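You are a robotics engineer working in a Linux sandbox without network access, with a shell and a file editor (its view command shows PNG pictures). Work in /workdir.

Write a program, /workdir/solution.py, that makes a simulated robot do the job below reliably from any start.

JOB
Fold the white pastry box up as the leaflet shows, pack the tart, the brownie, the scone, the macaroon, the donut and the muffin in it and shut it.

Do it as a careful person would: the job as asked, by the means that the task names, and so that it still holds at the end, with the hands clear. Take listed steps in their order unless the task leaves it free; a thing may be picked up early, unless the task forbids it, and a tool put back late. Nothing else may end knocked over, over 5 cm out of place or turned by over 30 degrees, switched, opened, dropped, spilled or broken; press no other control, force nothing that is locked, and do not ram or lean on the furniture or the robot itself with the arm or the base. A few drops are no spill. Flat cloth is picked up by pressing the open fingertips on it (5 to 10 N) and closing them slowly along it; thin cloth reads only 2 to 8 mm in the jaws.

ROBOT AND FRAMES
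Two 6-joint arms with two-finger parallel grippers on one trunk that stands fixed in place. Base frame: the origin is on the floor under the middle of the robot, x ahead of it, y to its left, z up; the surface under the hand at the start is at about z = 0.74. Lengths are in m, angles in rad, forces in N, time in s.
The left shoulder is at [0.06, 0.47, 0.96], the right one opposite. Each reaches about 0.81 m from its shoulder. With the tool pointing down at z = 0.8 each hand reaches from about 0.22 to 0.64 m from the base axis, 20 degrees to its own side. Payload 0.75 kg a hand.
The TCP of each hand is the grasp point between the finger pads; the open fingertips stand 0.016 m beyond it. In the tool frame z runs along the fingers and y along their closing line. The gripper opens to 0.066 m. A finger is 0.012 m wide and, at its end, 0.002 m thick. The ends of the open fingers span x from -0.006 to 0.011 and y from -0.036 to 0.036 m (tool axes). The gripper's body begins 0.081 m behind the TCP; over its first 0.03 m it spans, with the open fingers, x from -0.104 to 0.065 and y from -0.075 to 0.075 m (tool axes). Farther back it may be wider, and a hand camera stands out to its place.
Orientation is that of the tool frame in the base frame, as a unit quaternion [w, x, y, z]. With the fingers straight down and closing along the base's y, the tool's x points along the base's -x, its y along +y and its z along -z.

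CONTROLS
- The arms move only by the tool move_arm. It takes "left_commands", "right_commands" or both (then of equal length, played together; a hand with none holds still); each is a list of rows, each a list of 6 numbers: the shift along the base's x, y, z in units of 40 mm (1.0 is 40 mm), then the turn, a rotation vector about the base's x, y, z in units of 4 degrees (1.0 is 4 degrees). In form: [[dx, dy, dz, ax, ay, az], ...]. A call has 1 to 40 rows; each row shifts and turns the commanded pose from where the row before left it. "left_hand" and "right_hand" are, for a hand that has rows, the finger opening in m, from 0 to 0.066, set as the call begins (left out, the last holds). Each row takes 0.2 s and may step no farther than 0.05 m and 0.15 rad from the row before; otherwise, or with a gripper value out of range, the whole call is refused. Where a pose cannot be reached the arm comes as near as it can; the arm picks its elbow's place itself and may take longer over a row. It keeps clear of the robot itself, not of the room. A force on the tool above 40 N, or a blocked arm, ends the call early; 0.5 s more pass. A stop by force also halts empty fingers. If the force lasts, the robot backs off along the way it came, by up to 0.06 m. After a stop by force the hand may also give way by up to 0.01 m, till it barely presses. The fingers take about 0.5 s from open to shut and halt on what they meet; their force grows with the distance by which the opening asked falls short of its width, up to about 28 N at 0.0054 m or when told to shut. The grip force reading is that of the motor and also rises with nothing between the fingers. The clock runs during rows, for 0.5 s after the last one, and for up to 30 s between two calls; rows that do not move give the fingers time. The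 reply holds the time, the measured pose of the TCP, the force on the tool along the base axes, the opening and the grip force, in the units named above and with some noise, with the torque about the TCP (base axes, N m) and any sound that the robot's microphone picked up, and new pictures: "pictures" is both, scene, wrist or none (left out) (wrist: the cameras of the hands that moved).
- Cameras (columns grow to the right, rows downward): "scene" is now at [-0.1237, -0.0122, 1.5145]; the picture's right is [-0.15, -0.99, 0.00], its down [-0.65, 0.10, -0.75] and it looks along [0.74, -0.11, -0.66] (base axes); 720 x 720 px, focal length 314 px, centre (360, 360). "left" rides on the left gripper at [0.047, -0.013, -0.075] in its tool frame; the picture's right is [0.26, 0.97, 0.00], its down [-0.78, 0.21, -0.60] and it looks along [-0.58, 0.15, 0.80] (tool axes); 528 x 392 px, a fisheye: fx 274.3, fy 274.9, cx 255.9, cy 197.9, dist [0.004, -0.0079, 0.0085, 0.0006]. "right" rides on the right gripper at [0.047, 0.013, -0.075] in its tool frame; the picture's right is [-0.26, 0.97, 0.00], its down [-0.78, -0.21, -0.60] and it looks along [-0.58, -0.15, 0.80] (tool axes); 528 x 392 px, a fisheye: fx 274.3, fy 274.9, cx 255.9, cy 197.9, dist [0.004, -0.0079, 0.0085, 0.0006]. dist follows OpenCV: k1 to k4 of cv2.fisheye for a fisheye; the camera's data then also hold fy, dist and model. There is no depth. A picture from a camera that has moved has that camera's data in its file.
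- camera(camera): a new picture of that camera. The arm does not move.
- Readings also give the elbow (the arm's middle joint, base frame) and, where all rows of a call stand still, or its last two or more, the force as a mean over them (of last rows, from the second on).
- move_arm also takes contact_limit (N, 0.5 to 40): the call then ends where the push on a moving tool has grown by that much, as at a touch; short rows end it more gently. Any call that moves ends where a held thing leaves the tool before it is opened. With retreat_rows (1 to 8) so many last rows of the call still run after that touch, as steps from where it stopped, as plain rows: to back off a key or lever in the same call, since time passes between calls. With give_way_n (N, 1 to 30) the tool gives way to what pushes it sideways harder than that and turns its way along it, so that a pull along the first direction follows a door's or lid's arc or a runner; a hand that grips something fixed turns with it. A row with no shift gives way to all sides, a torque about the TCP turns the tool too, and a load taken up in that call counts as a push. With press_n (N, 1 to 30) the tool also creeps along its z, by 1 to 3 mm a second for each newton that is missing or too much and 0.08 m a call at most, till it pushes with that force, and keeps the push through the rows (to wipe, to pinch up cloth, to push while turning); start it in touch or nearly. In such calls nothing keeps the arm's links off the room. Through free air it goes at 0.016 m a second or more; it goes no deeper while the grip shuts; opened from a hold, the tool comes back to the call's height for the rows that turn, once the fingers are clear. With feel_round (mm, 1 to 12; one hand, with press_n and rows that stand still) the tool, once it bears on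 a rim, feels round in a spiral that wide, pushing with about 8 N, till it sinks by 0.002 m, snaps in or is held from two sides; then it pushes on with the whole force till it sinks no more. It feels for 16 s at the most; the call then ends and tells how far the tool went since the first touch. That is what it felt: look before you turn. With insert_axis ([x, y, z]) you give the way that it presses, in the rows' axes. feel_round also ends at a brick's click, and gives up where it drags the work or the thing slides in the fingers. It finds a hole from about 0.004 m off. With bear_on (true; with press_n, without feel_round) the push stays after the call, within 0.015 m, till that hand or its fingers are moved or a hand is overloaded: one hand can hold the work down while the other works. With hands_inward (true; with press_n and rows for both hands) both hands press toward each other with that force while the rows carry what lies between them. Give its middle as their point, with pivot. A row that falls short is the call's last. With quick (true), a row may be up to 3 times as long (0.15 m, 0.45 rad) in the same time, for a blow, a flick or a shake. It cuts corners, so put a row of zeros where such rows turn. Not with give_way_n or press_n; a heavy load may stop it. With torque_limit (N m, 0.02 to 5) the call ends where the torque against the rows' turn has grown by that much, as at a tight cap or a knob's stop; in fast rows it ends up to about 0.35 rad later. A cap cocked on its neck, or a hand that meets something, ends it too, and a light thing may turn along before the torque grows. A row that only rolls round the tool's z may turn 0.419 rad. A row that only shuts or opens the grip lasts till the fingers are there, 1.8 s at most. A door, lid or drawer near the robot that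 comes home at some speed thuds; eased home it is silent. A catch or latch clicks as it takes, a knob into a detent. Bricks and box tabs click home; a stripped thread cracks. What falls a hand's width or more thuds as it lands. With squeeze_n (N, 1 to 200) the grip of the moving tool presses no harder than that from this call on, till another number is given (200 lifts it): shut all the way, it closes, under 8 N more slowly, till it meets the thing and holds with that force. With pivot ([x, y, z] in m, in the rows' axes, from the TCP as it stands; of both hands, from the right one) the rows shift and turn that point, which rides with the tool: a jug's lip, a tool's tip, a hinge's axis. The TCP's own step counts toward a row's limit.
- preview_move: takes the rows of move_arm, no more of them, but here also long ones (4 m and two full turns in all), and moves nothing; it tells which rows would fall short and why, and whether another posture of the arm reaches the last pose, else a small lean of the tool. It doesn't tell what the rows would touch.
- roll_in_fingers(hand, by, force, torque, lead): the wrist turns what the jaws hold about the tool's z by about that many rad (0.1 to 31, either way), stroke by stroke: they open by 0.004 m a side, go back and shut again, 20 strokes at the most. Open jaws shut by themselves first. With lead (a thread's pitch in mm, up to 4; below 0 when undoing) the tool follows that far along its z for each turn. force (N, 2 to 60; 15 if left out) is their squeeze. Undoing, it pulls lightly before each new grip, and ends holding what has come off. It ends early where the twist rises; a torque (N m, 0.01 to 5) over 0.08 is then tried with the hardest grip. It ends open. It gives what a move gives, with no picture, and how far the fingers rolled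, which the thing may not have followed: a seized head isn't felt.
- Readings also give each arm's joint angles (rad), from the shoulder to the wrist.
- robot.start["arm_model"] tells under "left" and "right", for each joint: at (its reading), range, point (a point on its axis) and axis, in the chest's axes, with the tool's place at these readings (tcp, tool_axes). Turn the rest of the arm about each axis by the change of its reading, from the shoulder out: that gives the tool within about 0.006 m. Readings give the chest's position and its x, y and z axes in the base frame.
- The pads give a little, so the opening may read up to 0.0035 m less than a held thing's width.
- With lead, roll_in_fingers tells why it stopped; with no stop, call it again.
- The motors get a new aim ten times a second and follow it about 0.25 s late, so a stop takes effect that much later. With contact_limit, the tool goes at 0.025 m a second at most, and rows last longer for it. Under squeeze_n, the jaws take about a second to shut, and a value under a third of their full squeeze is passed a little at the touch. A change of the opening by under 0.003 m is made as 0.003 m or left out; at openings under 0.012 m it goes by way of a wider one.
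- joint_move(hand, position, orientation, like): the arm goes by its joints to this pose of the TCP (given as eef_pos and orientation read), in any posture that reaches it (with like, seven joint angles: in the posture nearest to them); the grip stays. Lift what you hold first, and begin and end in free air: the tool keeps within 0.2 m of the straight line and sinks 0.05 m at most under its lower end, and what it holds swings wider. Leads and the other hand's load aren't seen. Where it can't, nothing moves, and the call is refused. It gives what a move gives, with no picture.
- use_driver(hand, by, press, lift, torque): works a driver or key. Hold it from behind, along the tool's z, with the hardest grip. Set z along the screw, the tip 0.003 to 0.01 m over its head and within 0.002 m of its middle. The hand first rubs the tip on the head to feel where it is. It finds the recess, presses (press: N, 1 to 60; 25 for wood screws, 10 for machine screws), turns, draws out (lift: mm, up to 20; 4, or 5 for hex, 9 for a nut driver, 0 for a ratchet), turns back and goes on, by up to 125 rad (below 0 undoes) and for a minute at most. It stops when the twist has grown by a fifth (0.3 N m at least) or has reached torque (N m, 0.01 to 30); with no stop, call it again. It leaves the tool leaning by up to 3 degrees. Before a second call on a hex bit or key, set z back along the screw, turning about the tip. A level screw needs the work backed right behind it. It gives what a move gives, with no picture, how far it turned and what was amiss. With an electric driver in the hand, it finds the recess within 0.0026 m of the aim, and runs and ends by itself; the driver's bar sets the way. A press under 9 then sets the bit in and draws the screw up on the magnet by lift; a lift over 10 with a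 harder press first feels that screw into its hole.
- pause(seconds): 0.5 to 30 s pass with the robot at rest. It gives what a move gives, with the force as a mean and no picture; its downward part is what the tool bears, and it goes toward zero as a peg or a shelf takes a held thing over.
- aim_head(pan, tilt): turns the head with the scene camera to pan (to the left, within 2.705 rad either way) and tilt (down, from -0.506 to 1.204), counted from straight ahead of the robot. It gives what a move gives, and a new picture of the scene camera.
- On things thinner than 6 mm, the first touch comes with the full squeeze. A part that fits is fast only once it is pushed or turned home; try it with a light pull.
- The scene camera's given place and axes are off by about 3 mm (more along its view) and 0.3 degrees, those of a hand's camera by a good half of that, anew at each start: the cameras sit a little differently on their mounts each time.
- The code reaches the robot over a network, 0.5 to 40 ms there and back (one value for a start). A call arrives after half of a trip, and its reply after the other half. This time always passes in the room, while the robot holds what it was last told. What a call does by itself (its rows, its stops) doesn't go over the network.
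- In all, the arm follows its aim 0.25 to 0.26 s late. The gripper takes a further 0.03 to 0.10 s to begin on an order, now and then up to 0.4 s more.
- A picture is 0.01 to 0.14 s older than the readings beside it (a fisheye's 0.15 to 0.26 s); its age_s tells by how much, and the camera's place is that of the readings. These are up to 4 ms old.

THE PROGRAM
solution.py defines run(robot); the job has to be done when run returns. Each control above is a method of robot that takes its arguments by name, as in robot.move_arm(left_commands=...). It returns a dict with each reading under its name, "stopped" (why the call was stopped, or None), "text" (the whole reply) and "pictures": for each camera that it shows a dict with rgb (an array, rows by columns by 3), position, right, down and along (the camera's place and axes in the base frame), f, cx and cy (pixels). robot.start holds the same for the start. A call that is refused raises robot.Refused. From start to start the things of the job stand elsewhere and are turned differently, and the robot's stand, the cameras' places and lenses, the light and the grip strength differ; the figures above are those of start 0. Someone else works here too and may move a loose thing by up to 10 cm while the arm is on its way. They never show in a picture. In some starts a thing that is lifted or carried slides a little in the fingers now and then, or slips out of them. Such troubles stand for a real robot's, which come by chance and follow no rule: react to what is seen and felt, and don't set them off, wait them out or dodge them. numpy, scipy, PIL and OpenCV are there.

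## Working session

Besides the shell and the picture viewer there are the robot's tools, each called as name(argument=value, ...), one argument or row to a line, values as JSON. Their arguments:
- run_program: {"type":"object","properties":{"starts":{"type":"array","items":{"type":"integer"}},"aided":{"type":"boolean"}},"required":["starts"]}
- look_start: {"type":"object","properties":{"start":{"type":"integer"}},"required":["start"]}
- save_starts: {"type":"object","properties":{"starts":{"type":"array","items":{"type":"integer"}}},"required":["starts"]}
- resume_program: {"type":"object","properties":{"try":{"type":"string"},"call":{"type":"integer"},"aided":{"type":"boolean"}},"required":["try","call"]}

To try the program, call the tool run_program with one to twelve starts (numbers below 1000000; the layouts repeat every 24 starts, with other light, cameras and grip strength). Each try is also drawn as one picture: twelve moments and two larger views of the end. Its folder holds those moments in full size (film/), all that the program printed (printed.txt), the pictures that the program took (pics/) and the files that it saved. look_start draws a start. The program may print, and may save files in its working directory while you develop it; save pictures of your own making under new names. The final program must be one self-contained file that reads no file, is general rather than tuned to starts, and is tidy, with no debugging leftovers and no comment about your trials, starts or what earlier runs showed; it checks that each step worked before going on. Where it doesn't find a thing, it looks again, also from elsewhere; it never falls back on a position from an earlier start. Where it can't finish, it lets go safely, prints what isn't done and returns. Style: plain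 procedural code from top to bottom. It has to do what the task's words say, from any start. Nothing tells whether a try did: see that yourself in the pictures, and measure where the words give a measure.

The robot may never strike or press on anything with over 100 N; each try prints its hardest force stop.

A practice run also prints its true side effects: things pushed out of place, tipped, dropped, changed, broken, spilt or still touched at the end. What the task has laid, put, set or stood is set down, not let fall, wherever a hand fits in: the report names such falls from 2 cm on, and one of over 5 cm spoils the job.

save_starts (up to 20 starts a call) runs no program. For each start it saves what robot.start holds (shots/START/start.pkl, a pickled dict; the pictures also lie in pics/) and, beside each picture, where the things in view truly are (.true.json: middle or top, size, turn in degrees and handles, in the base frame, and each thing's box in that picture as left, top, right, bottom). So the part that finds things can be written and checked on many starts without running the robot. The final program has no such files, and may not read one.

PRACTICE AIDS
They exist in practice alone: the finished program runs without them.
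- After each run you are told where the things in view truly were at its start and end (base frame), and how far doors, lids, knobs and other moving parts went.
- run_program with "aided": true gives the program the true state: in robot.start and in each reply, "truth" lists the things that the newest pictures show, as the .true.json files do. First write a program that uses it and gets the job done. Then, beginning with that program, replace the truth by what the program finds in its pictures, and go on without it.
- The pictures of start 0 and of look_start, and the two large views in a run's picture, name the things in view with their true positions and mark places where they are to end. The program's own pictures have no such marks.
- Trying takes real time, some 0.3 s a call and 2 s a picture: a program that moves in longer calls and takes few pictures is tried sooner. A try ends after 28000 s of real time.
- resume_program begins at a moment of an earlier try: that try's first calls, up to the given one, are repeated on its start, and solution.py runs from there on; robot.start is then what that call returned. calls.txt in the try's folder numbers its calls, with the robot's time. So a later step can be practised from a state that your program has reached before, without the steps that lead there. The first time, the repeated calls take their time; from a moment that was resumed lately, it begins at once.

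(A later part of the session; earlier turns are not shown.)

```bash
cd /workdir; cat dev/p7_fold.py
```

```text
# ---------------------------------------------------------------- working at a crease
# A spot is a place on a crease with a way to stand over it: the jaws close across the crease, `finger`
# is the outer one, and the tool leans along the crease. Depths run inward from the crease, heights up
# from the table; a tilt leans the hand's body inward.

def crease_spot(name, offset, finger, lean):
    _, crease, reach, _ = PANELS[name]
    inward = -box_way(*reach)
    along = np.cross(inward, UP)
    tool = turn(inward, lean) @ tool_axes(np.arctan2(along[1], along[0]) + (np.pi if finger > 0 else 0))
    return {'at': box_point(*crease) + offset * along, 'inward': inward, 'along': along, 'tool': tool, 'finger': finger}


def inner_tip(spot, opening):
    """The inner fingertip in the tool frame; the outer one for an opening below zero."""
    return lowest_corner(spot['tool'], -spot['finger'] * opening / 2)


def inner_pose(spot, depth, height, tilt, opening):
    tool = turn(-spot['along'], tilt) @ spot['tool']
    return tip_pose(spot['at'] + depth * spot['inward'] + height * UP, tool, inner_tip(spot, opening))


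def outer_pose(spot, depth, height, tilt, opening):
    return inner_pose(spot, depth, height, tilt, -opening)


def tip_heights(hand, spot):
    """Heights of the inner and the outer fingertip over the table."""
    return np.array([tip_now(hand, inner_tip(spot, s * jaws(hand)[0]))[2] - TABLE for s in (1, -1)])


def tip_depth(hand, spot):
    return (tip_now(hand, inner_tip(spot, jaws(hand)[0])) - spot['at']) @ spot['inward']


def pin(hand, spot, depth, height, tilt, opening, force, share=1.0, shove=0.0, degrees=4.0, **options):
    """Press with the inner fingertip, which bears `share` of the force; the outer one bears the rest.
    The hand also shoves inward with so many newtons."""
    push = pressing(1.0, inner_tip(spot, (2 * share - 1) * opening), shove * spot['inward'] - force * UP)
    move({hand: [inner_pose(spot, depth, height, tilt, opening)]}, push={hand: push}, step=0.004, degrees=degrees, **options)


def check_jaws(hand, what, low=0.0004, high=0.003):
    if not low <= jaws(hand)[0] <= high:
        raise Mishap(f'{what} is not in the jaws')


def grasp_card(hand, pose, what, *limits):
    move({hand: [pose]}, step=0.01)
    set_jaws(hand, 0.0, rows=4)
    check_jaws(hand, what, *limits)


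def spring_back(degrees):
    """The angle a crease keeps after it was bent this far."""
    return max(0.0, 0.55 * (degrees - 12))


# ---------------------------------------------------------------- the side walls

SIDES = ('side+', 'side-')
SWEEP_OPENING = 0.03


def lift_need(name):
    return need('left', product(np.arange(-0.08, 0.081, 0.02), (1, -1), (0, 6, -6, 12, -12)),
                lambda *option: [inner_pose(crease_spot(name, *option), 0.008, 0.0, tilt, OPEN) for tilt in (-4, 12, 28)],
                lambda offset, finger, lean: (offset / 0.2) ** 2 + (lean / 12) ** 2)


def land(spot):
    """Touch the card with the inner fingertip and the table with the outer one, and slide that one up against the
    wall's edge. Returns the heights at which the inner and the outer one touched."""
    move({'left': [inner_pose(spot, 0.008, 0.009, 2, OPEN)]}, step=0.006)
    pin('left', spot, 0.008, 0.0, 2, OPEN, 10, wait=1)
    inner = tip_heights('left', spot)[0]
    move({'left': [inner_pose(spot, 0.008, 0.011, -4.5, OPEN)]}, step=0.004, touching=('left',))
    pin('left', spot, 0.008, 0.004, -4.5, OPEN, 8, share=0, wait=1)
    outer, aim = tip_heights('left', spot)[1], OPEN - WALL + 0.002
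    for shove in (4, 8, 12):
        pin('left', spot, aim, 0.004, -4.5, OPEN, 8, share=0, shove=shove, wait=1)
        if tip_depth('left', spot) > aim - 0.001:
            break
    return np.array([inner, outer])


def pinch_up(spot, touch, tilts):
    """Pin the floor with the inner fingertip, squeeze the wall's edge with the outer one and tilt the hand.
    Returns the angle at which the wall was last felt between the fingers."""
    tilt, depth = -np.degrees((touch[0] - touch[1]) / OPEN) - 0.2, tip_depth('left', spot)
    for _ in range(3):
        pin('left', spot, depth, touch[0], tilt, OPEN, 22, share=0.6, shove=3, degrees=1, wait=1)
        error = np.diff(tip_heights('left', spot) - touch)[0]
        if -0.0006 < error < 0.0003:
            break
        tilt -= np.degrees(error / OPEN)
    shift_aim('left', np.outer([1, 1, 0, 0, 0], 0.001 * spot['inward']), squeeze_n=7, left_hand=WALL - 0.004)
    depth, reached = tip_depth('left', spot), 0.0
    for tilt in tilts:
        pin('left', spot, depth + 0.001, touch[0], tilt, jaws('left')[0], 22, shove=4, degrees=5)
        opening, force = jaws('left')
        if force < 2.5 or opening < WALL - 0.002:
            break
        reached = np.degrees(np.arcsin(np.clip((tip_heights('left', spot)[1] - touch[1]) / WALL, 0, 1)))
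    move({'left': [inner_pose(spot, depth, 0.008, tilt, jaws('left')[0])]}, touching=('left',), step=0.004, wait=1)
    move({'left': [inner_pose(spot, 0.008, 0.018, 0, OPEN)]}, grip={'left': OPEN}, squeeze_n=200, look=True)
    return reached


def lift_side(name):
    """Pinch a side wall off the table till a fingertip fits under its edge."""
    rest('right')
    option = settle(lift_need(name))
    approach('left', inner_pose(crease_spot(name, *option), 0.008, 0.018, 0, OPEN), OPEN)
    for number in range(6):
        spot, before = crease_spot(name, *option), crease_angle(name)
        felt = pinch_up(spot, land(spot), (8, 14) if before < 2 else (10, 19, 27))
        set_creases({name: max(before, spring_back(felt))}, 0.05)
        look_close('left')
        if crease_angle(name) > (10 if number < 3 else 7.5):
            return
    raise Mishap('the side wall stays on the table')


def sweep_pose(spot, angle, bite, tilt):
    """The outer finger carries a wall at this angle, with the wall's edge `bite` above the fingertip."""
    angle, lean = np.radians(angle), np.radians(min(-tilt, 90 - angle))
    height = max(WALL * np.sin(angle) - bite * np.cos(lean) + CARD, 0.002)
    return outer_pose(spot, bite * np.sin(lean) - WALL * np.cos(angle), height, tilt, SWEEP_OPENING)


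def sweep_poses(name, offset, finger, lean, tilt):
    return [sweep_pose(crease_spot(name, offset, finger, lean), angle, 0.012, tilt) for angle in (0, 90, 150)]


def sweep_need(name):
    return need('left', product((0.0, 0.03, -0.03, 0.06, -0.06), (1, -1), range(-40, 41, 10), (-18, -12)),
                lambda *option: sweep_poses(name, *option),
                lambda offset, finger, lean, tilt: (offset / 0.15) ** 2 + (lean / 55) ** 2 + ((tilt + 18) / 25) ** 2, SWEEP_OPENING)


def sweep_over(spot, tilt, start):
    """Get the outer finger under a wall's edge, carry the wall over, press it down and let it spring back.
    Returns whether it went nearly flat."""
    finger, bite = inner_tip(spot, -SWEEP_OPENING), np.clip(WALL * np.sin(np.radians(start)), 0.004, 0.014)
    tcp, tool = sweep_pose(spot, start, bite, tilt)
    move({'left': [(tcp - 0.009 * spot['inward'], tool)]}, push={'left': pressing(2, finger)}, step=0.006, wait=1)
    move({'left': [(tcp, tool)]}, push={'left': pressing(5, finger, spot['inward'])}, step=0.003, wait=1)
    rising = [sweep_pose(spot, angle, bite + 0.002, tilt) for angle in np.arange(start + 8, max(60, start + 9), 8)]
    move({'left': rising}, push={'left': pressing(4, finger, spot['inward'])}, step=0.012)
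    poses = [sweep_pose(spot, angle, 0.014, tilt) for angle in range(70, 161, 10)]
    move({'left': poses[int(max(0, start - 55) / 10):]}, touching=('left',), step=0.012)
    for _ in range(10):
        height = tip_heights('left', spot)[1]
        if height < 0.0095:
            break
        angle = 183 - np.degrees(np.arcsin(np.clip((height - 0.002) / 0.042, 0, 1)))
        move({'left': [sweep_pose(spot, angle, 0.011, tilt)]}, push={'left': pressing(25, finger)}, wait=8)
    flat = tip_heights('left', spot)[1] < 0.014
    move({'left': poses[-2::-1] + [raised(poses[0], 0.09)]}, touching=('left',), step=0.015, look=True)
    return flat


def fold_side(name):
    if crease_angle(name) < 5:
        lift_side(name)
    *option, tilt = settle(sweep_need(name), hold_need('right', FRONT_HOLDS))
    hold_for('left', sweep_poses(name, *option, tilt), SWEEP_OPENING, FRONT_HOLDS)
    spot, start = crease_spot(name, *option), crease_angle(name)
    tcp, tool = sweep_pose(spot, start, 0.0, tilt)
    approach('left', (tcp - 0.01 * spot['inward'] + 0.012 * UP, tool), SWEEP_OPENING)
    flat = sweep_over(crease_spot(name, *option), tilt, start)
    ears = family(name)[1:]
    outcomes = [dict(zip([name] + ears, angles)) for angles in ((90, -41, -41), (45, 0, 0), (25, 0, 0), (start / 2, 0, 0))]
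    if judge('left', outcomes) != 0 or not flat:
        raise Mishap('the side wall does not stand')


# ---------------------------------------------------------------- the ears

EARS = ('back ear-', 'front ear-', 'front ear+', 'back ear+')
EAR_PINCH = ((0.034, 0.044), (0.0, 0.046), (-0.014, 0.04), (-0.024, 0.03), (-0.03, 0.018), (-0.034, 0.003))


def ear_pose(name, flip, lean, angle, height=0.036, slant=4):
    """The jaws hold an ear, bent by this angle, near its free end; the side wall is held nearly upright."""
    end, inward = box_way(*PANELS[name][2]), -box_way(*PANELS[PANELS[name][0]][2])
    swing = turn(np.cross(inward, UP), slant) @ turn(np.cross(end, inward), angle)
    tool = tool_axes(np.arctan2(end[1], end[0]) + flip * np.pi, end, lean)
    hinge = box_point(0, 0, CARD) + EAR_Y * end - SIDE_X * inward
    return tip_pose(hinge + swing @ (0.04 * end + height * UP), swing @ tool)


def ear_poses(name, *option):
    return [ear_pose(name, *option, angle) for angle in range(-30, 151, 30)]


def ear_need(name):
    return need('left', product((0, 1), range(-20, 21, 5)), lambda *option: ear_poses(name, *option),
                lambda flip, lean: (lean / 30) ** 2, 0.02)


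def fold_ear(name):
    """Take an ear by its faces and turn it in, well past the square."""
    option = settle(ear_need(name), hold_need('right', FRONT_HOLDS))
    hold_for('left', ear_poses(name, *option), 0.02, FRONT_HOLDS)
    start = np.clip(crease_angle(name), -30, 90)
    approach('left', ear_pose(name, *option, start, 0.07), 0.055)
    try:
        grasp_card('left', ear_pose(name, *option, start), 'the ear')
        move({'left': [ear_pose(name, *option, angle) for angle in np.arange(152, start, -8)[::-1]]}, degrees=8.2, touching=('left',), wait=2)
        check_jaws('left', 'the ear')
    except Mishap:
        let_go()
        approach('left', ear_pose(name, *option, 30, 0.1), OPEN)
        judge('left', [{name: angle} for angle in (-41, -10, 20, 50, 78)])
        raise
    move({'left': [ear_pose(name, *option, angle, slant=(angle - 112) / 8) for angle in range(144, 79, -8)]}, degrees=8.2, touching=('left',))
    set_jaws('left', 0.025)
    move({'left': [ear_pose(name, *option, 80, 0.075, 0)]})
    set_creases({name: 78})


def squeeze_pose(name, finger, lean, beyond, opening, height=0.03):
    """The outer finger lies outside a side wall, `beyond` the crease of one of its ears."""
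    side = PANELS[name][0]
    spot = crease_spot(side, (EAR_Y + beyond) * PANELS[name][2][1] * PANELS[side][2][0], finger, lean)
    return outer_pose(spot, -0.001 - min(opening / 8, 0.003), height, 0, opening)


def squeeze_need(name):
    return need('left', product((1, -1), range(-20, 21, 10)), lambda *option: [squeeze_pose(name, *option, *step) for step in EAR_PINCH[::2]],
                lambda finger, lean: (lean / 30) ** 2, 0.04)


def squeeze_ear(name):
    """Press a back ear flat against its side wall, so that it springs back no farther than the box's end."""
    option = settle(squeeze_need(name), hold_need('right', FRONT_HOLDS))
    hold_for('left', [squeeze_pose(name, *option, *step) for step in EAR_PINCH], 0.046, FRONT_HOLDS)
    approach('left', squeeze_pose(name, *option, *EAR_PINCH[0], 0.075), EAR_PINCH[0][1])
    for beyond, opening in EAR_PINCH:
        move({'left': [squeeze_pose(name, *option, beyond, opening)]}, grip={'left': opening}, touching=('left',), step=0.01, wait=1)
    set_jaws('left', 0.0, rows=10)
    check_jaws('left', 'the ear', 0.0022, 0.01)
    for beyond, opening in EAR_PINCH[-3:0:-1]:
        move({'left': [squeeze_pose(name, *option, beyond, opening)]}, grip={'left': opening}, touching=('left',), step=0.01)
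    move({'left': [squeeze_pose(name, *option, 0.02, 0.046, height) for height in (0.03, 0.075)]})
    set_creases({name: 95})


# ---------------------------------------------------------------- the front wall
# Paths: depth and height of a fingertip, and for the roll also the tilt and the opening.

FRONT_LIFT = 12
RAISE_PATH = ((-0.115, 0.012), (-0.088, 0.012), (-0.078, 0.035), (-0.06, 0.053), (-0.035, 0.064), (-0.002, 0.066))
ROLL_PATH = ((-0.1, 0.046, -30, 0.02), (-0.08, 0.052, -30, 0.02), (-0.06, 0.072, -30, 0.02), (-0.036, 0.086, -30, 0.02),
             (-0.02, 0.09, -30, 0.046), (0.0, 0.092, -30, 0.046), (0.019, 0.087, -30, 0.046), (0.031, 0.076, -30, 0.046),
             (0.0375, 0.064, -30, 0.046), (0.038, 0.054, -26, 0.045), (0.033, 0.039, -20, 0.038), (0.028, 0.032, -16, 0.032),
             (0.023, 0.027, -12, 0.026), (0.017, 0.023, -8, 0.02), (0.011, 0.021, -5, 0.013),
             (0.024, 0.018, -3, 0.03), (0.024, 0.005, -3, 0.03))


def side_grasp(sign, y, flip, lean, lift, height=0.028):
    """The jaws hold a side wall while the box's front is lifted by so many degrees about its back crease."""
    pose = tip_pose(box_point(sign * SIDE_X, y, height), tool_axes(box_heading(90 + 180 * flip), box_way(0, -1), lean))
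    return turned_pose(pose, box_point(0, END_Y), turn(box_way(-1, 0), lift))


def front_need(poses_of, opening, keep_off=None):
    """The right hand works at the front crease; `poses_of` gives its poses for a spot."""
    return need('right', product((0.0, 0.012, -0.012), (1, -1), range(-40, 41, 10)), lambda *option: poses_of(crease_spot('front', *option)),
                lambda offset, finger, lean: (offset / 0.12) ** 2 + (lean / 55) ** 2, opening, keep_off)


def raise_poses(spot, path=RAISE_PATH):
    rise = 2 * END_Y * np.sin(np.radians(FRONT_LIFT))
    return [outer_pose(spot, depth + 0.004, height + rise, -25, SWEEP_OPENING) for depth, height in path]


def raise_needs():
    grasp = need('left', product((-1, 1), (0.0, 0.025), (0, 1), (25, 15, 35)),
                 lambda *option: [side_grasp(*option, lift) for lift in (0, FRONT_LIFT)],
                 lambda sign, y, flip, lean: ((lean - 25) / 40) ** 2 + 4 * y, 0.01)
    return [front_need(raise_poses, SWEEP_OPENING), grasp]


def raise_front():
    """The left hand lifts the box's front by a side wall; the right one gets a finger under the front wall and stands it up."""
    needs = raise_needs()
    option, grasp = settle(*needs), choose(needs[1])
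    approach('left', side_grasp(*grasp, 0, 0.07), 0.04)
    grasp_card('left', side_grasp(*grasp, 0), 'the side wall')
    state['arm']['left']['holds'] = 'wall'
    approach('right', raise_poses(crease_spot('front', *option), [(-0.125, 0.02)])[0], SWEEP_OPENING)
    spot = crease_spot('front', *option)
    poses = raise_poses(spot)
    move({'right': raise_poses(spot, [(-0.125, 0.012)])})
    move({'left': [side_grasp(*grasp, lift) for lift in (4, 8, FRONT_LIFT)]}, step=0.008, touching=('left',))
    move({'right': poses[:2]}, step=0.008, touching=('right',))
    move({'right': poses[2:]}, push={'right': pressing(2, inner_tip(spot, -SWEEP_OPENING), spot['inward'])}, step=0.008, wait=8)
    move({'right': raise_poses(spot, ((-0.03, 0.085), (-0.06, 0.11), (-0.1, 0.11)))})
    move({'left': [side_grasp(*grasp, lift) for lift in (8, 4, 0)]}, step=0.008, touching=('left',))
    set_jaws('left', 0.03)
    state['arm']['left']['holds'] = None
    move({'left': [side_grasp(*grasp, 0, 0.08)]})
    move({'right': raise_poses(spot, [(-0.11, 0.07)])}, look=True)
    if judge('right', [{'front': angle} for angle in (36, 18, 0)]) != 0:
        raise Mishap('the front wall stays down')


def roll_poses(spot):
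    return [inner_pose(spot, *step) for step in ROLL_PATH]


def roll_needs():
    def telling(spot):
        return roll_poses(spot)[::4] + [outer_pose(spot, 0.0, 0.0, 0, 0.007)]

    return [front_need(telling, 0.03), hold_need('left', FLOOR_HOLDS)]


def press_tabs_home(option, squeeze):
    """Squeeze the rolled wall lightly and stroke it downward, so that its tabs slide into their slots."""
    move({'right': [outer_pose(crease_spot('front', *option), -0.009, 0.02, 0, 0.024)]}, grip={'right': 0.024}, squeeze_n=200, step=0.004)
    spot = crease_spot('front', *option)
    move({'right': [outer_pose(spot, -0.0012, 0.02, 0, 0.007)]}, grip={'right': 0.0}, squeeze_n=squeeze, wait=7, touching=('right',))
    move({'right': [outer_pose(spot, -0.0012, 0.008, 0, 0.007)]}, push={'right': pressing(2 * squeeze)}, step=0.002, wait=3)


def roll_front():
    """The inner finger rolls the inner wall over the ears while the outer one keeps the front wall upright."""
    if crease_angle('front') < 25:
        raise_front()
    option, clicks = settle(*roll_needs()), state['clicks']
    hold_for('right', roll_poses(crease_spot('front', *option)), 0.046, FLOOR_HOLDS)
    approach('right', inner_pose(crease_spot('front', *option), -0.11, 0.085, -30, 0.02), 0.02, height=0.11)
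    spot = crease_spot('front', *option)
    for pose, (_, height, _, opening) in zip(roll_poses(spot), ROLL_PATH[:-2]):
        push = pressing(2.5, inner_tip(spot, opening), spot['inward'] if height > 0.07 else -UP)
        move({'right': [pose]}, grip={'right': opening}, push={'right': push}, step=0.008, wait=1)
    move({'right': roll_poses(spot)[-2:]}, grip={'right': 0.03}, touching=('right',), step=0.004, wait=1)
    for opening in (0.02, 0.012, 0.0):
        move({'right': [outer_pose(spot, -0.002, 0.005, -3, opening)]}, grip={'right': opening}, touching=('right',), wait=5)
    for squeeze in (7, 10, 14):
        if state['clicks'] < clicks + 2:
            press_tabs_home(option, squeeze)
    move({'right': [outer_pose(spot, -0.012, height, 0, 0.03) for height in (0.015, 0.03, 0.09)]}, grip={'right': 0.03}, squeeze_n=200,
         touching=('right',), step=0.01, look=True)
    if state['clicks'] == clicks:
        judge('right', [dict(zip(family('front'), angles)) for angles in ((40, 0, 10), (42, 10, 40), (45, 35, 55), (90, 74, 105))])
        raise Mishap('the tabs did not click home')
    set_creases({'front': 90, 'top': 88, 'inner': 92}, 0.005)
    set_creases(dict.fromkeys(SIDES + EARS[1:3], 90), 0.005)


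def wall_needs():
    needs = [make(name) for name in SIDES for make in (lift_need, sweep_need)] + [ear_need(name) for name in EARS]
    return needs + [squeeze_need(name) for name in EARS[::3]] + [hold_need('right', FRONT_HOLDS)]
```

```bash
cd /workdir; cat dev/p8_lid.py
```

```text
# ---------------------------------------------------------------- the lid's wings and flap
# The right hand holds the box by its front wall and tips it up, so that the left one can get round the lid.

WINGS = ('wing-', 'wing+')
PITCH, DROOP = 25, -7
FLATTEN = ((0.051, 5, 0.06), (0.053, 11, 0.054), (0.055, 17, 0.049), (0.057, 22, 0.044), (0.058, 25, 0.038), (0.058, 23, 0.031),
           (0.058, 19, 0.025), (0.057, 15, 0.021))


def grasp_pose(frame, point, way, flip):
    """The jaws hold a panel by its faces; `point` is the TCP and `way` the fingers' direction on the flat blank."""
    rotation, shift = frame
    along, across = rotation @ unit([*way, 0]), flip * rotation[:, 2]
    return rotation @ np.array(point) + shift, np.column_stack([np.cross(across, along), across, along])


def tipped(pose, pitch, swing):
    """Where a pose goes when the box is tipped up about its front crease and swung about the middle of that."""
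    return turned_pose(pose, box_point(0, -END_Y), turn(UP, swing) @ turn(box_way(1, 0), pitch))


def front_grasp(offset, flip, lean, height=0.036):
    way = np.sin(np.radians(lean)), np.cos(np.radians(lean))
    return grasp_pose(frames_with({'floor': 0, 'front': 90})['front'], (offset, -END_Y - height, 0.0023), way, flip)


def grasp_need():
    return need('right', product((0.0, -0.03, -0.06, 0.03), (1, -1), range(-40, 41, 10)),
                lambda *option: [tipped(front_grasp(*option), *stance) for stance in ((0, 0), (PITCH, 0), (40, -10))],
                lambda offset, flip, lean: (offset / 0.15) ** 2 + (lean / 60) ** 2, 0.01)


def tip_box(pitch, swing=0):
    """The right hand tips the box up about its front crease, and swings it while it is up."""
    (pose, box), (pitch_now, swing_now), poses = state['grasp'], state['stance'], []
    if (pitch, swing) == state['stance']:
        return
    high, state['x'][BOX], state['stance'] = max(pitch, pitch_now), box, (pitch, swing)
    for start, end in (((pitch_now, swing_now), (high, swing_now)), ((high, swing_now), (high, swing)), ((high, swing), (pitch, swing))):
        poses += [tipped(pose, *stance) for stance in np.linspace(start, end, int(np.abs(np.subtract(end, start)).max() / 3) + 2)[1:]]
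    state['x'][BOX] = np.r_[tipped((box_point(0, 0), np.eye(3)), 0, swing)[0][:2], box[2] + np.radians(swing)]
    set_creases({'floor': pitch, 'back': DROOP if pitch else 0}, 0.05 if pitch else 0.002)
    move({'right': poses}, touching=('right',), wait=1)


def take_box(need_of, *arguments):
    """Hold the box by its front wall; returns the best option for what the left hand wants to do then."""
    if state['arm']['right']['holds']:
        tip_box(state['stance'][0])
    if not state['arm']['right']['holds'] or choose(need_of(*arguments)) is None:
        let_go()
        option = settle(grasp_need(), need_of(*arguments), lifts_lid=True)
        rest('left')
        approach('right', front_grasp(*option, 0.085), 0.03)
        grasp_card('right', front_grasp(*option), 'the front wall', 0.003, 0.009)
        state['arm']['right']['holds'], state['stance'] = 'box', (0, 0)
        state['grasp'] = (front_grasp(*option), state['x'][BOX].copy())
    check_jaws('right', 'the front wall', 0.003, 0.009)
    wanted = need_of(*arguments)
    return wanted['options'][weigh(wanted, state['x'][BOX])[0]]


def rim_grasp(name, flip, angle, back=0.0, creases=()):
    """The jaws hold a wing by its far end, or the flap by its middle, with the fingers pointing along the lid."""
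    side = PANELS[name][2][0]
    point = (side * (LID_X + 0.031), back + (0.342 if side else 0.402), 0.0)
    return grasp_pose(frames_with({**dict(creases), name: angle})[name], point, (0, -1), flip)


def rim_need(name):
    creases = {'floor': 0, 'back': DROOP}

    def poses_of(pitch, swing, flip):
        steps = ((0, 0.05), (0, 0), (45, 0), (90, 0), (130, 0), (72, 0.07))
        return [tipped(rim_grasp(name, flip, *step, creases), pitch, swing) for step in steps]

    wanted = need('left', product((PITCH, 32, 40), (0, -10, -20, -30, 10), (1, -1)), poses_of,
                  lambda pitch, swing, flip: ((pitch - PITCH) / 30) ** 2 + (swing / 35) ** 2, 0.01)
    lid = card_points('lid', creases)[::3]
    wanted['lid'] = in_box([[tipped((point, np.eye(3)), *option[:2])[0] for point in lid] for option in wanted['options']])
    return wanted


def fold_rim(name):
    """Take a wing or the flap by its faces and turn it up, well past the square."""
    (*stance, flip), most = take_box(rim_need, name), 135 if name == 'flap' else 125
    if tuple(stance) != state['stance']:
        rest('left')
    tip_box(*stance)
    look_over()
    start = np.clip(crease_angle(name), 0, 75)
    approach('left', rim_grasp(name, flip, start, 0.05), 0.05, height=0.2)
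    grasp_card('left', rim_grasp(name, flip, start), 'the rim of the lid')
    move({'left': [rim_grasp(name, flip, angle) for angle in np.arange(most, start, -6)[::-1]]}, degrees=8.2, touching=('left',), wait=1)
    held = jaws('left')[0] > 0.0004
    move({'left': [rim_grasp(name, flip, angle) for angle in np.linspace(most, 72, 10)[1:]]}, degrees=8.2, touching=('left',))
    set_jaws('left', 0.025)
    move({'left': [rim_grasp(name, flip, 72, 0.07)]}, look=not held)
    set_creases({name: spring_back(most) + 2})
    folded = held or judge('left', [{name: angle} for angle in (65, 40, 20, 0)]) == 0
    if stance[1]:
        rest('left')
    if not folded:
        raise Mishap('the rim of the lid slipped out of the jaws')


def flatten_need(name):
    return need('left', product((0.0, 0.02, -0.02), (1, -1), (0, 10, -10, 20, -20)),
                lambda *option: [inner_pose(crease_spot(name, *option), depth, 0.0, tilt, opening) for depth, tilt, opening in FLATTEN[::2]],
                lambda offset, finger, lean: (offset / 0.1) ** 2 + (lean / 30) ** 2, 0.04)


def flatten_wing(name):
    """Pin the lid with one fingertip and hold a wing flat on it with the other, so that it stays in past the square."""
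    option = take_box(flatten_need, name)
    tip_box(0)
    approach('left', inner_pose(crease_spot(name, *option), 0.028, 0.06, 3, OPEN), OPEN)
    spot = crease_spot(name, *option)
    move({'left': [inner_pose(spot, 0.028, 0.015, 3, OPEN), inner_pose(spot, 0.05, 0.008, 3, OPEN)]}, step=0.01)
    pin('left', spot, 0.05, 0.0, 3, OPEN, 20, wait=1)
    for depth, tilt, opening in FLATTEN:
        pin('left', spot, depth, 0.0, tilt, opening, 20, grip={'left': opening}, wait=1)
    pin('left', spot, depth, 0.0, tilt, opening, 20, wait=35)
    flat = tip_heights('left', spot)[1] < 0.011
    for depth, tilt, opening in FLATTEN[-3::-3]:
        pin('left', spot, depth - 0.006, 0.0, tilt, opening, 6, grip={'left': opening}, wait=1)
    move({'left': [inner_pose(spot, 0.044, 0.07, 0, OPEN)]}, grip={'left': OPEN}, look=True)
    if judge('left', [{name: angle} for angle in (97, 65)]) != 0 or not flat:
        raise Mishap('the wing does not stay in')


# ---------------------------------------------------------------- raising and shutting the lid
# The lid's ways are lists of angles of the back wall and of the lid.

RAISE_WAY = [(back, 0) for back in range(25, 91, 5)] + [(90, lid) for lid in range(5, 31, 5)]
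SHUT_WAY = RAISE_WAY[:14] + [(90, lid) for lid in range(8, 74, 5)]
TUCK_PATH = ((0.027, 0.13, -25, 0.046), (0.027, 0.108, -25, 0.046), (0.051, 0.099, -25, 0.046), (0.051, 0.079, -25, 0.046),
             (0.051, 0.079, -12, 0.056), (0.051, 0.078, 0, OPEN), (0.051, 0.052, 0, OPEN))


def push_pose(heading, y, back, lid):
    """The shut fingertips bear on the outside of the lid, at this y of the flat blank."""
    rotation, shift = frames_with({'floor': 0, 'back': back, 'lid': lid})['lid']
    tool = tool_axes(box_heading(heading), about_z(box_heading(heading))[:, 0], np.interp(back + lid, (45, 110, 180), (65, 50, 25)))
    return tip_pose(rotation @ [0, y, -0.002] + shift, tool)


def push_need(y, way):
    return need('left', product(range(-105, -29, 15), [y]), lambda *option: [push_pose(*option, *step) for step in way[::3]],
                lambda heading, _: ((heading + 90) / 70) ** 2, 0.0)


def behind_lid(option, distance):
    tcp, tool = push_pose(*option, *RAISE_WAY[0])
    return tcp + box_way(0, distance), tool


def raise_back():
    """The right hand tips the box till the left one gets under the lid, which then stands the back wall up."""
    option, flat = take_box(push_need, 0.31, RAISE_WAY), crease_angle('back') < 25
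    tip_box(0)
    travel('left', behind_lid(option, 0.11), 0.09, grip={'left': 0.0})
    tip_box(PITCH + 1 if flat else 0)
    move({'left': [behind_lid(option, 0.0)]})
    tip_box(0)
    move({'left': [push_pose(*option, *step) for step in RAISE_WAY]}, touching=('left',), wait=45)
    move({'left': [push_pose(*option, *step) for step in RAISE_WAY[::-1]] + [behind_lid(option, 0.11)]}, touching=('left',), step=0.012, look=True)
    if judge('left', [{'back': back, 'lid': lid} for back, lid in ((38, 10), (0, 45), (0, 0))]) != 0:
        raise Mishap('the back wall does not rise')


def backstop_pose(end, heading, lean, gap):
    """The open fingertips stand outside the front wall (end -1) or the back wall (end 1)."""
    heading = box_heading(heading - 90 * end)
    return tip_pose(box_point(0, end * (END_Y + 0.004 + gap), 0.034 + 0.005 * end), tool_axes(heading, about_z(heading)[:, 0], lean))


def backstop_need(end):
    return need('left' if end > 0 else 'right', product((0, 10, -10), (50, 45, 55) if end < 0 else (40, 30, 50)),
                lambda *option: [backstop_pose(end, *option, gap) for gap in (0.0, 0.03)],
                lambda heading, lean: (heading / 20) ** 2 + ((lean - 45 + 5 * end) / 40) ** 2, 0.04)


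def tuck_poses(spot):
    return [inner_pose(spot, *step) for step in TUCK_PATH]


def shut_needs():
    return [push_need(0.27, SHUT_WAY), backstop_need(-1), front_need(tuck_poses, 0.046), backstop_need(1)]


def shut_lid():
    """The left hand lowers the lid; the right one takes it over, bends the flap in and presses it home.
    Each time the other hand keeps the box from sliding. The flap's spring then holds the lid shut."""
    needs = shut_needs()
    settle(*needs, lifts_lid=True)
    push, front, tuck, back = (choose(wanted) for wanted in needs)
    approach('right', raised(backstop_pose(-1, *front, 0.03), 0.07), 0.04)
    move({'right': [backstop_pose(-1, *front, gap) for gap in (0.02, 0.0)]}, step=0.01)
    travel('left', behind_lid(push, 0.11), 0.09, grip={'left': 0.0})
    move({'left': [push_pose(*push, *step) for step in SHUT_WAY]}, touching=('left',), step=0.012, wait=20)
    set_creases({'back': 90, 'lid': SHUT_WAY[-1][1]}, 0.03)
    state['arm']['left']['holds'] = 'lid'
    move({'right': [backstop_pose(-1, *front, 0.05)]})
    approach('right', inner_pose(crease_spot('front', *tuck), -0.02, 0.15, -25, 0.046), 0.046, height=0.1)
    spot = crease_spot('front', *tuck)
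    poses = tuck_poses(spot)
    move({'right': poses[:2]}, step=0.01, touching=('right',))
    lift_off('left', 0.04)
    state['arm']['left']['holds'] = None
    move({'left': [raised(backstop_pose(1, *back, 0.025), 0.11), backstop_pose(1, *back, 0.025)]}, grip={'left': 0.04})
    move({'left': [backstop_pose(1, *back, 0.0)]}, step=0.006, touching=('left',))
    for pose, step in zip(poses[2:-1], TUCK_PATH[2:]):
        move({'right': [pose]}, grip={'right': step[3]}, step=0.004, degrees=3, touching=('right',), wait=1)
    move({'right': poses[-1:]}, push={'right': pressing(6, inner_tip(spot, OPEN))}, step=0.003, wait=60)
    move({'right': [inner_pose(spot, 0.051, 0.075, 0, OPEN)]}, step=0.002, touching=('right',))
    move({'left': [backstop_pose(1, *back, 0.04), raised(backstop_pose(1, *back, 0.04), 0.1)]}, step=0.012)
    move({'right': [inner_pose(spot, -0.03, 0.15, -25, OPEN)]}, wait=15, look=True)
    judge('right', [{'back': back, 'lid': lid, 'flap': flap} for back, lid, flap in ((88, 90, 90), (87, 80, 90), (80, 65, 72), (48, 42, 70))])
    if crease_angle('back') + crease_angle('lid') < 174:
        raise Mishap('the lid springs open')


def lid_needs():
    needs = [rim_need(name) for name in WINGS + ('flap',)] + [flatten_need(name) for name in WINGS]
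    return needs + [grasp_need(), push_need(0.31, RAISE_WAY)]
```

```bash
cd /workdir; cat dev/p9_pack.py
```

```text
# ---------------------------------------------------------------- finding the pastries

PASTRY_COUNT = 6
SLOTS = [(x, y) for y in (0.068, 0.006, -0.056) for x in (-0.042, 0.042)]


def view_pose(hand, place, swing, lean, height):
    """The hand's camera looks at a place on the table from this height."""
    heading = outward_heading(hand, place) + np.radians(swing)
    way = about_z(heading)[:, 0]
    camera = np.r_[place[:2], TABLE] + height * (UP - way * np.tan(np.radians(26 + lean)))
    return tip_pose(camera, tool_axes(heading, way, lean), state['mount'][hand][0])


def view_need(hand, place, swing, lean, height):
    return need(hand, product((swing, 0.6 * swing, 0.2 * swing), range(lean, lean + 41, 10)),
                lambda *option: [view_pose(hand, place, *option, height)],
                lambda turned, leaning: abs(turned - swing) / 40 + (leaning - lean) / 40, OPEN, standing_card())


def view_from(hands, place, swing, lean, height):
    """A picture of a place by the hand that gets there best, or None."""
    needs = [view_need(hand, place, swing, lean, height) for hand in hands]
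    wanted = min(needs, key=lambda entry: weigh(entry, state['x'][BOX])[1])
    hand, option = wanted['hand'], choose(wanted)
    if option is None:
        return None
    rest(other(hand))
    travel(hand, view_pose(hand, place, *option, height), 0.09, grip={hand: OPEN}, look=True)
    return make_view(state['reply'], hand)


def is_near(place, places, distance):
    return any(np.linalg.norm(np.subtract(place[:2], there[:2])) < distance for there in places)


def see_pastries(view, middles, span=0.032):
    """The pastries that a hand's picture shows round these places, the clearest first."""
    place_camera(view, state['x'])
    matches, found = [], []
    for middle in middles:
        places, score, turned = match_pastries(view, middle, (span, span), 0.001, 0.02)
        best = np.unravel_index(score.argmax(), score.shape)
        matches.append({'at': places[best].copy(), 'turn': turned[best], 'score': score[best]})
    for match in sorted(matches, key=lambda entry: -entry['score']):
        if match['score'] > 0.6 and not is_near(match['at'], places_of(found), 0.038):
            found.append(match)
    return found


def is_in_box(place):
    return np.abs(in_box(place)[:2]).max() < SIDE_X


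def inspect(place, offsets):
    """Have a hand look round a place; pastries that were not known yet join the loose ones."""
    view = view_from(HANDS, place, 0, 0, 0.17 + max(offsets) / 2)
    for pastry in [] if view is None else see_pastries(view, [place + [x, y, 0] for x, y in product(offsets, offsets)]):
        known = places_of(state['loose']) + [box_point(*slot) for slot in state['packed']]
        if not is_near(pastry['at'], known, 0.04) and within_table(pastry['at']) > 0 and gap_to_leaflet(pastry['at']) > 0.02:
            state['loose'].append(pastry)


def missing_pastries():
    return PASTRY_COUNT - len(state['packed']) - len(state['loose'])


def find_pastries():
    """Look from above for the pastries that are not packed; a hand looks closer at doubtful places."""
    for hand in HANDS:
        rest(hand)
    known, state['loose'] = state['loose'], []
    spotted = spot_pastries(look_over(), missing_pastries() + 3)
    spotted = [entry for entry in spotted if not is_near(entry['at'], [box_point(*slot) for slot in state['packed']], 0.06)]
    for entry in spotted:
        if missing_pastries() and entry['score'] > (0.45 if is_near(entry['at'], places_of(known), 0.015) else 0.68):
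            state['loose'].append(entry)
    for place in places_of(known + spotted):
        if missing_pastries() > 0 and not is_near(place, places_of(state['loose']), 0.04) and not is_near(place, state['empty'], 0.02):
            inspect(place, (0.0,))
            if not is_near(place, places_of(state['loose']), 0.04):
                state['empty'].append(place)


def search_table():
    """Go over the table with the hands' cameras till a pastry turns up."""
    for x, y in product((0.3, 0.46, 0.62), (-0.05, -0.21, -0.37, 0.11, 0.27)):
        place = np.array([x, y, TABLE])
        if not state['loose'] and within_table(place) > -0.05 and not is_in_box(place):
            inspect(place, (-0.055, 0.0, 0.055))


def count_packed():
    """Look into the box. A pastry that lies where the wings or the flap come down counts as loose."""
    view = view_from(HANDS, box_point(0, 0), 0, -15, 0.22)
    if view is not None:
        found = see_pastries(view, [box_point(x, y) for x, y in product((-0.055, 0.0, 0.055), repeat=2)])
        state['loose'], state['packed'] = [pastry for pastry in state['loose'] if not is_in_box(pastry['at'])], []
        for pastry in found:
            note_place(pastry)


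def note_place(pastry):
    x, y, _ = in_box(pastry['at'])
    if abs(x) < 0.062 and -0.067 < y < 0.085:
        state['packed'].append((x, y))
    else:
        state['loose'].append(pastry)


# ---------------------------------------------------------------- carrying the pastries
# A grip is a place, a heading and a lean of the hand. The lean is kept while carrying, so the pastry stays level.

GRIP = np.array([0.003, 0.0, 0.0])
GRIP_HEIGHT, CARD_TOP, SOFT_SQUEEZE = 0.02, 0.0027, 3
LEANS = (0, 10, 20, 30, 40, 50)
TOO_HARD = 6


def pastry_pose(place, heading, lean, height=GRIP_HEIGHT):
    return tip_pose([place[0], place[1], TABLE + height], tool_axes(heading, about_z(heading)[:, 0], lean), GRIP)


def hover_pose(*grip):
    tcp, tool = pastry_pose(*grip)
    return tcp - 0.075 * tool[:, 2], tool


def grip_need(hand, grips, dislike, opening=OPEN):
    return need(hand, grips, lambda *grip: [pastry_pose(*grip), pastry_pose(*grip, 0.09)], dislike, opening,
                joined(standing_card(), packed_pastries()))


def best_grip(wanted):
    trouble, blocked = troubles(wanted, state['x'][BOX])
    cost = cost_of(trouble, 1.1) + wanted['dislike'] + TOO_HARD * blocked.any(1)
    return cost.min(), wanted['options'][cost.argmin()]


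def swing_of(hand, place, heading):
    return wrap(heading - outward_heading(hand, place))


def pick_need(hand, pastry, lean):
    headings = outward_heading(hand, pastry['at']) + np.radians(np.arange(-90, 91, 15))
    if np.isfinite(pastry['turn']):
        headings = pastry['turn'] + np.arange(4) * np.pi / 2
    return grip_need(hand, [(pastry['at'], heading, lean) for heading in headings],
                     lambda place, heading, _: 0.3 * swing_of(hand, place, heading) ** 2 + (lean / 70) ** 2)


def slot_need(hand, slot, leans):
    headings = [side + swing for side in (90, -90) for swing in (0, 12, -12, 24, -24)]
    return grip_need(hand, [(box_point(*slot), box_heading(heading), lean) for heading in headings for lean in leans],
                     lambda _, heading, lean: 3 * np.cos(heading - box_heading(0)) ** 2 + ((lean - leans[0]) / 50) ** 2, 0.058)


def spot_need(hand, spots, lean):
    """Ways to set a pastry down on the table; the spots map to how little each is liked."""
    return grip_need(hand, [(spot, outward_heading(hand, spot) + swing, lean) for spot in spots for swing in (0, 0.6, -0.6)],
                     lambda spot, heading, _: spots[spot] + 0.3 * swing_of(hand, spot, heading) ** 2)


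def plan_carry(pastry, target_need):
    """The cost, the hand and the two grips of the best way to take a pastry to where `target_need(hand, lean)` wants it."""
    plans, loose = [(np.inf, None, None, None)], state['loose']
    state['loose'] = [entry for entry in loose if entry is not pastry]
    for hand, lean in product(HANDS, LEANS):
        cost, start = best_grip(pick_need(hand, pastry, lean))
        if cost < TOO_HARD:
            more, end = best_grip(target_need(hand, lean))
            plans.append((cost + more if more < TOO_HARD else np.inf, hand, start, end))
    state['loose'] = loose
    return min(plans, key=lambda plan: plan[0])


def carry_poses(hand, start, end, height):
    """A straight way for a pastry that is held `height` over its foot: low, but over the others and over the walls."""
    card, poses, lifts = standing_card(), [], []
    first, last = np.array(start[0][:2]), np.array(end[0][:2])
    for share in np.linspace(0, 1, int(np.linalg.norm(last - first) / 0.02) + 2):
        place = first + share * (last - first)
        swing = (1 - share) * swing_of(hand, *start[:2]) + share * swing_of(hand, *end[:2])
        poses.append(pastry_pose(place, outward_heading(hand, place) + swing, start[2], height))
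        below = card[0][np.linalg.norm(card[0][:, :2] - place, axis=1) < 0.038, 2] - TABLE
        options = max(0.042, below.max(initial=0) + 0.014) + np.arange(0, 0.1, 0.012)
        gaps = gap_between(arm_balls(hand, *stacked([(poses[-1][0] + lift * UP, poses[-1][1]) for lift in options]), OPEN), card)
        lifts.append(options[np.minimum(gaps, 0.006).argmax()])
    return [(tcp + max(lifts[max(k - 1, 0):k + 2]) * UP, tool) for k, (tcp, tool) in enumerate(poses)]


def base_height(place):
    return CARD_TOP if lies_on_card(np.r_[place[:2], TABLE + PASTRY_MIDDLE]) else 0.0


def set_down(hand, grip, height):
    """Lower the held pastry onto its place, let go and look at it."""
    tcp, tool = pastry_pose(*grip, height + base_height(grip[0]) + 0.0005)
    move({hand: [(tcp + 0.012 * UP, tool)]}, step=0.012)
    move({hand: [(tcp, tool)]}, step=0.004, wait=1, touching=(hand,))
    check_jaws(hand, 'the pastry', 0.03, 0.062)
    state['arm'][hand]['holds'] = None
    set_jaws(hand, min(jaws(hand)[0] + 0.01, OPEN))
    move({hand: [(tcp + 0.035 * UP, tool)]}, step=0.008)
    move({hand: [hover_pose(*grip)]}, grip={hand: OPEN}, wait=1, look=True)
    return see_pastries(make_view(state['reply'], hand), [grip[0]])


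def carry_pastry(pastry, target_need):
    """Look at a pastry, take it gently and set it down where it is wanted. Returns it as it is seen there."""
    for number in range(3):
        cost, hand, start, end = plan_carry(pastry, target_need)
        if not np.isfinite(cost):
            raise Mishap('no hand can carry the pastry')
        if number and distance_to(hand, hover_pose(*start)) < 0.03:
            break
        rest(other(hand))
        travel(hand, hover_pose(*start), grip={hand: OPEN}, squeeze_n=200, wait=1, look=True)
        seen = see_pastries(make_view(state['reply'], hand), [pastry['at']])
        if not seen:
            state['loose'] = [entry for entry in state['loose'] if entry is not pastry]
            raise Mishap('the pastry is not where it was')
        pastry.update(seen[0])
    else:
        raise Mishap('the pastry does not keep still in the pictures')
    tcp, tool = pastry_pose(*start, GRIP_HEIGHT + base_height(start[0]))
    move({hand: [(tcp - 0.045 * tool[:, 2], tool)]}, step=0.012)
    move({hand: [(tcp, tool)]}, step=0.007, wait=1)
    set_jaws(hand, 0.0, SOFT_SQUEEZE, 8)
    check_jaws(hand, 'the pastry', 0.03, 0.062)
    height = tip_now(hand, GRIP)[2] - TABLE - base_height(start[0])
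    state['loose'] = [entry for entry in state['loose'] if entry is not pastry]
    state['arm'][hand]['holds'] = 'pastry'
    try:
        move({hand: carry_poses(hand, start, end, height)}, step=0.02, degrees=6)
        check_jaws(hand, 'the pastry', 0.03, 0.062)
        seen = set_down(hand, end, height)
    except Mishap:
        if state['arm'][hand]['holds'] and jaws(hand)[0] > 0.03 and jaws(hand)[1] > 1:
            here = (tip_now(hand, GRIP), end[1], end[2])
            move({hand: carry_poses(hand, here, start, height)}, step=0.012)
            set_down(hand, start, height)
        raise
    if not seen:
        raise Mishap('the pastry is not where it was set down')
    return seen[0]


def free_spots():
    """Places on the table that are clear of the box and of the leaflet."""
    spots = np.array([(x, y, TABLE) for x in np.arange(0.26, 0.65, 0.022) for y in np.arange(-0.42, 0.22, 0.022)])
    spots = spots[(within_table(spots) > 0.04) & (gap_to_leaflet(spots) > 0.06)]
    return spots[~swept_places(np.tile(state['x'][BOX], (1, 3, 1)), spots, 0.012)[0]]


def set_aside(pastries, spots, hindering, home):
    """Take one of these pastries to a spot near `home` where it does not hinder, or at least a good way toward
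    `home`, from where the other hand can go on. Returns whether that was possible."""
    away = np.linalg.norm(spots[:, :2] - home, axis=1)
    for hinders, pastry in product((False, True), sorted(pastries, key=lambda entry: np.linalg.norm(entry['at'][:2] - home))):
        others = np.array([entry['at'] for entry in state['loose'] if entry is not pastry] + [(9.0, 9.0, 0.0)])
        room = np.linalg.norm(spots[:, None, :2] - others[:, :2], axis=-1).min(1)
        useful = away < np.linalg.norm(pastry['at'][:2] - home) - 0.08 if hinders else ~hindering
        dislike = 3 * away + np.clip((0.085 - room) / 0.03, 0, None)
        liked = {tuple(spots[k, :2]): dislike[k] for k in np.flatnonzero(useful & (room > 0.064))}
        if liked and np.isfinite(plan_carry(pastry, lambda hand, lean: spot_need(hand, liked, lean))[0]):
            placed = carry_pastry(pastry, lambda hand, lean: spot_need(hand, liked, lean))
            state['loose'].append(placed)
            return True
    return False


def free_slot():
    """The first slot that is still free, or else the roomiest place in the box."""
    places = np.array(SLOTS + list(product(np.linspace(-0.05, 0.05, 11), np.linspace(-0.058, 0.072, 14))))
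    taken = np.array(state['packed'] + [in_box(entry['at'])[:2] for entry in state['loose']] + [(9.0, 9.0)])
    return tuple(places[np.minimum(np.linalg.norm(places[:, None] - taken, axis=-1).min(1), 0.054).argmax()])


def pack_one():
    """Pack the next pastry. One that no hand can take straight to the box is first brought nearer."""
    if not state['loose']:
        count_packed()
        find_pastries()
        search_table()
    if len(state['packed']) >= PASTRY_COUNT:
        return
    if not state['loose']:
        raise Mishap('a pastry cannot be found')
    slot, order = free_slot(), sorted(state['loose'], key=lambda entry: np.linalg.norm(in_box(entry['at'])))
    for pastry in order:
        if np.isfinite(plan_carry(pastry, lambda hand, lean: slot_need(hand, slot, [lean]))[0]):
            try:
                return note_place(carry_pastry(pastry, lambda hand, lean: slot_need(hand, slot, [lean])))
            except Mishap:
                let_go()
                count_packed()
                find_pastries()
                raise
    spots = free_spots()
    if not set_aside(order, spots, np.ones(len(spots), bool), (0.34, -0.04)):
        raise Mishap('no hand can take a pastry to the box')


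def pack_needs():
    return [slot_need('right', slot, LEANS[:4]) for slot in SLOTS[:2] + SLOTS[-2:]] + shut_needs()


# ---------------------------------------------------------------- the job

CHECK_VIEWS = {'left': ((0.08, -10, -10, 0.26), (-0.05, -45, 15, 0.2), (0.0, 35, -10, 0.2), (0.12, 20, 5, 0.2)),
               'right': ((-0.08, 20, 15, 0.24), (-0.1, -20, 25, 0.19), (-0.12, 45, 25, 0.18))}


def survey():
    """Find the blank and the table's edges; then each hand looks at the blank to learn where it truly is."""
    for hand in HANDS:
        fix_aim(hand)
    move({hand: [rest_pose(hand)] for hand in HANDS}, step=0.04)
    for pan, tilt in ((0.1, 0.55), (0.3, 0.7), (-0.1, 0.7)):
        view = make_view(take_reply(dict(state['reply'], **state['robot'].aim_head(pan=pan, tilt=tilt))), 'scene')
        reset(BOX, find_blank(view)[0], [0.02, 0.02, 0.05])
        count, share = fit_view(view, (4, 3, 2, 2))
        if count > 80 and share > 0.55:
            break
    else:
        raise Mishap('the blank is not in sight')
    accept(view)
    find_room(view)
    for hand in HANDS:
        learnt = 0
        for y, swing, lean, height in CHECK_VIEWS[hand]:
            view = view_from([hand], box_point(0, y), swing, lean, height)
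            if view is not None:
                look_over(0.0005)
                if fit_view(view, (12, 8, 5, 3, 2), None if learnt else rough_aim(view))[1] > 0.45:
                    accept(view)
                    learnt += 1
        if learnt < 2:
            raise Mishap(f'the {hand} hand cannot make out the blank')


def let_go():
    """Both hands leave what they hold or bear on, and rise clear of it."""
    for hand in HANDS:
        arm = state['arm'][hand]
        for _ in range(3):
            try:
                holds, arm['holds'] = arm['holds'], None
                if holds == 'box':
                    tip_box(0)
                if arm['opening'] < 0.02:
                    set_jaws(hand, min(jaws(hand)[0] + 0.024, OPEN))
                if is_pressing(hand):
                    lift_off(hand)
                points = card_points()
                if gap_between(standing_arm(hand), (points, np.zeros(len(points)))) < 0.025:
                    draw_back(hand, 0.05, touching=(hand,))
                if not np.allclose(raised(arm['goal'], 0.06)[0], arm['goal'][0]):
                    move({hand: [raised(arm['goal'], 0.07)]})
                break
            except Mishap as mishap:
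                print(f'while letting go: {mishap}')


def attempt(what, step, *arguments):
    for number in range(4):
        try:
            if number:
                let_go()
                look_over()
            return step(*arguments)
        except (Mishap, state['robot'].Refused) as mishap:
            print(f'{what}: {mishap}')
    raise GiveUp(what)


def do_job():
    attempt('finding the box', survey)
    attempt('making room for the walls', lambda: make_room(wall_needs()))
    for name in SIDES:
        attempt('lifting the side walls', lift_side, name)
    for name in SIDES:
        attempt('folding up the side walls', fold_side, name)
    for name in EARS:
        attempt('folding in the ears', fold_ear, name)
    for name in EARS[::-3]:
        attempt('pressing in the back ears', squeeze_ear, name)
    attempt('making room for the front wall', lambda: make_room(raise_needs() + roll_needs()))
    attempt('raising the front wall', raise_front)
    attempt('rolling the front wall', roll_front)
    attempt('making room for the lid', lambda: make_room(lid_needs(), True))
    for name in WINGS + ('flap',):
        attempt('folding up the wings and the flap', fold_rim, name)
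    for name in WINGS:
        attempt('pressing in the wings', flatten_wing, name)
    attempt('raising the back wall', raise_back)
    attempt('making room for packing', lambda: make_room(pack_needs(), True))
    for _ in range(3 * PASTRY_COUNT):
        if len(state['packed']) < PASTRY_COUNT:
            attempt('packing the pastries', pack_one)
    if len(state['packed']) < PASTRY_COUNT:
        raise GiveUp('packing the pastries')
    attempt('shutting the lid', shut_lid)


def run(robot):
    start_estimate()
    start_arms(robot)
    state.update({'mount': {hand: find_mount(make_view(robot.start, hand)) for hand in HANDS},
                  'springy': {}, 'edges': [], 'leaflet': None, 'loose': [], 'packed': [], 'empty': []})
    try:
        do_job()
        print('The box is folded, packed and shut.')
    except GiveUp as step:
        print(f'Not done: {step}, and all that follows it.')
    let_go()
    for hand in HANDS:
        try:
            rest(hand)
        except (Mishap, robot.Refused) as mishap:
            print(f'The {hand} hand stays where it is: {mishap}')
```

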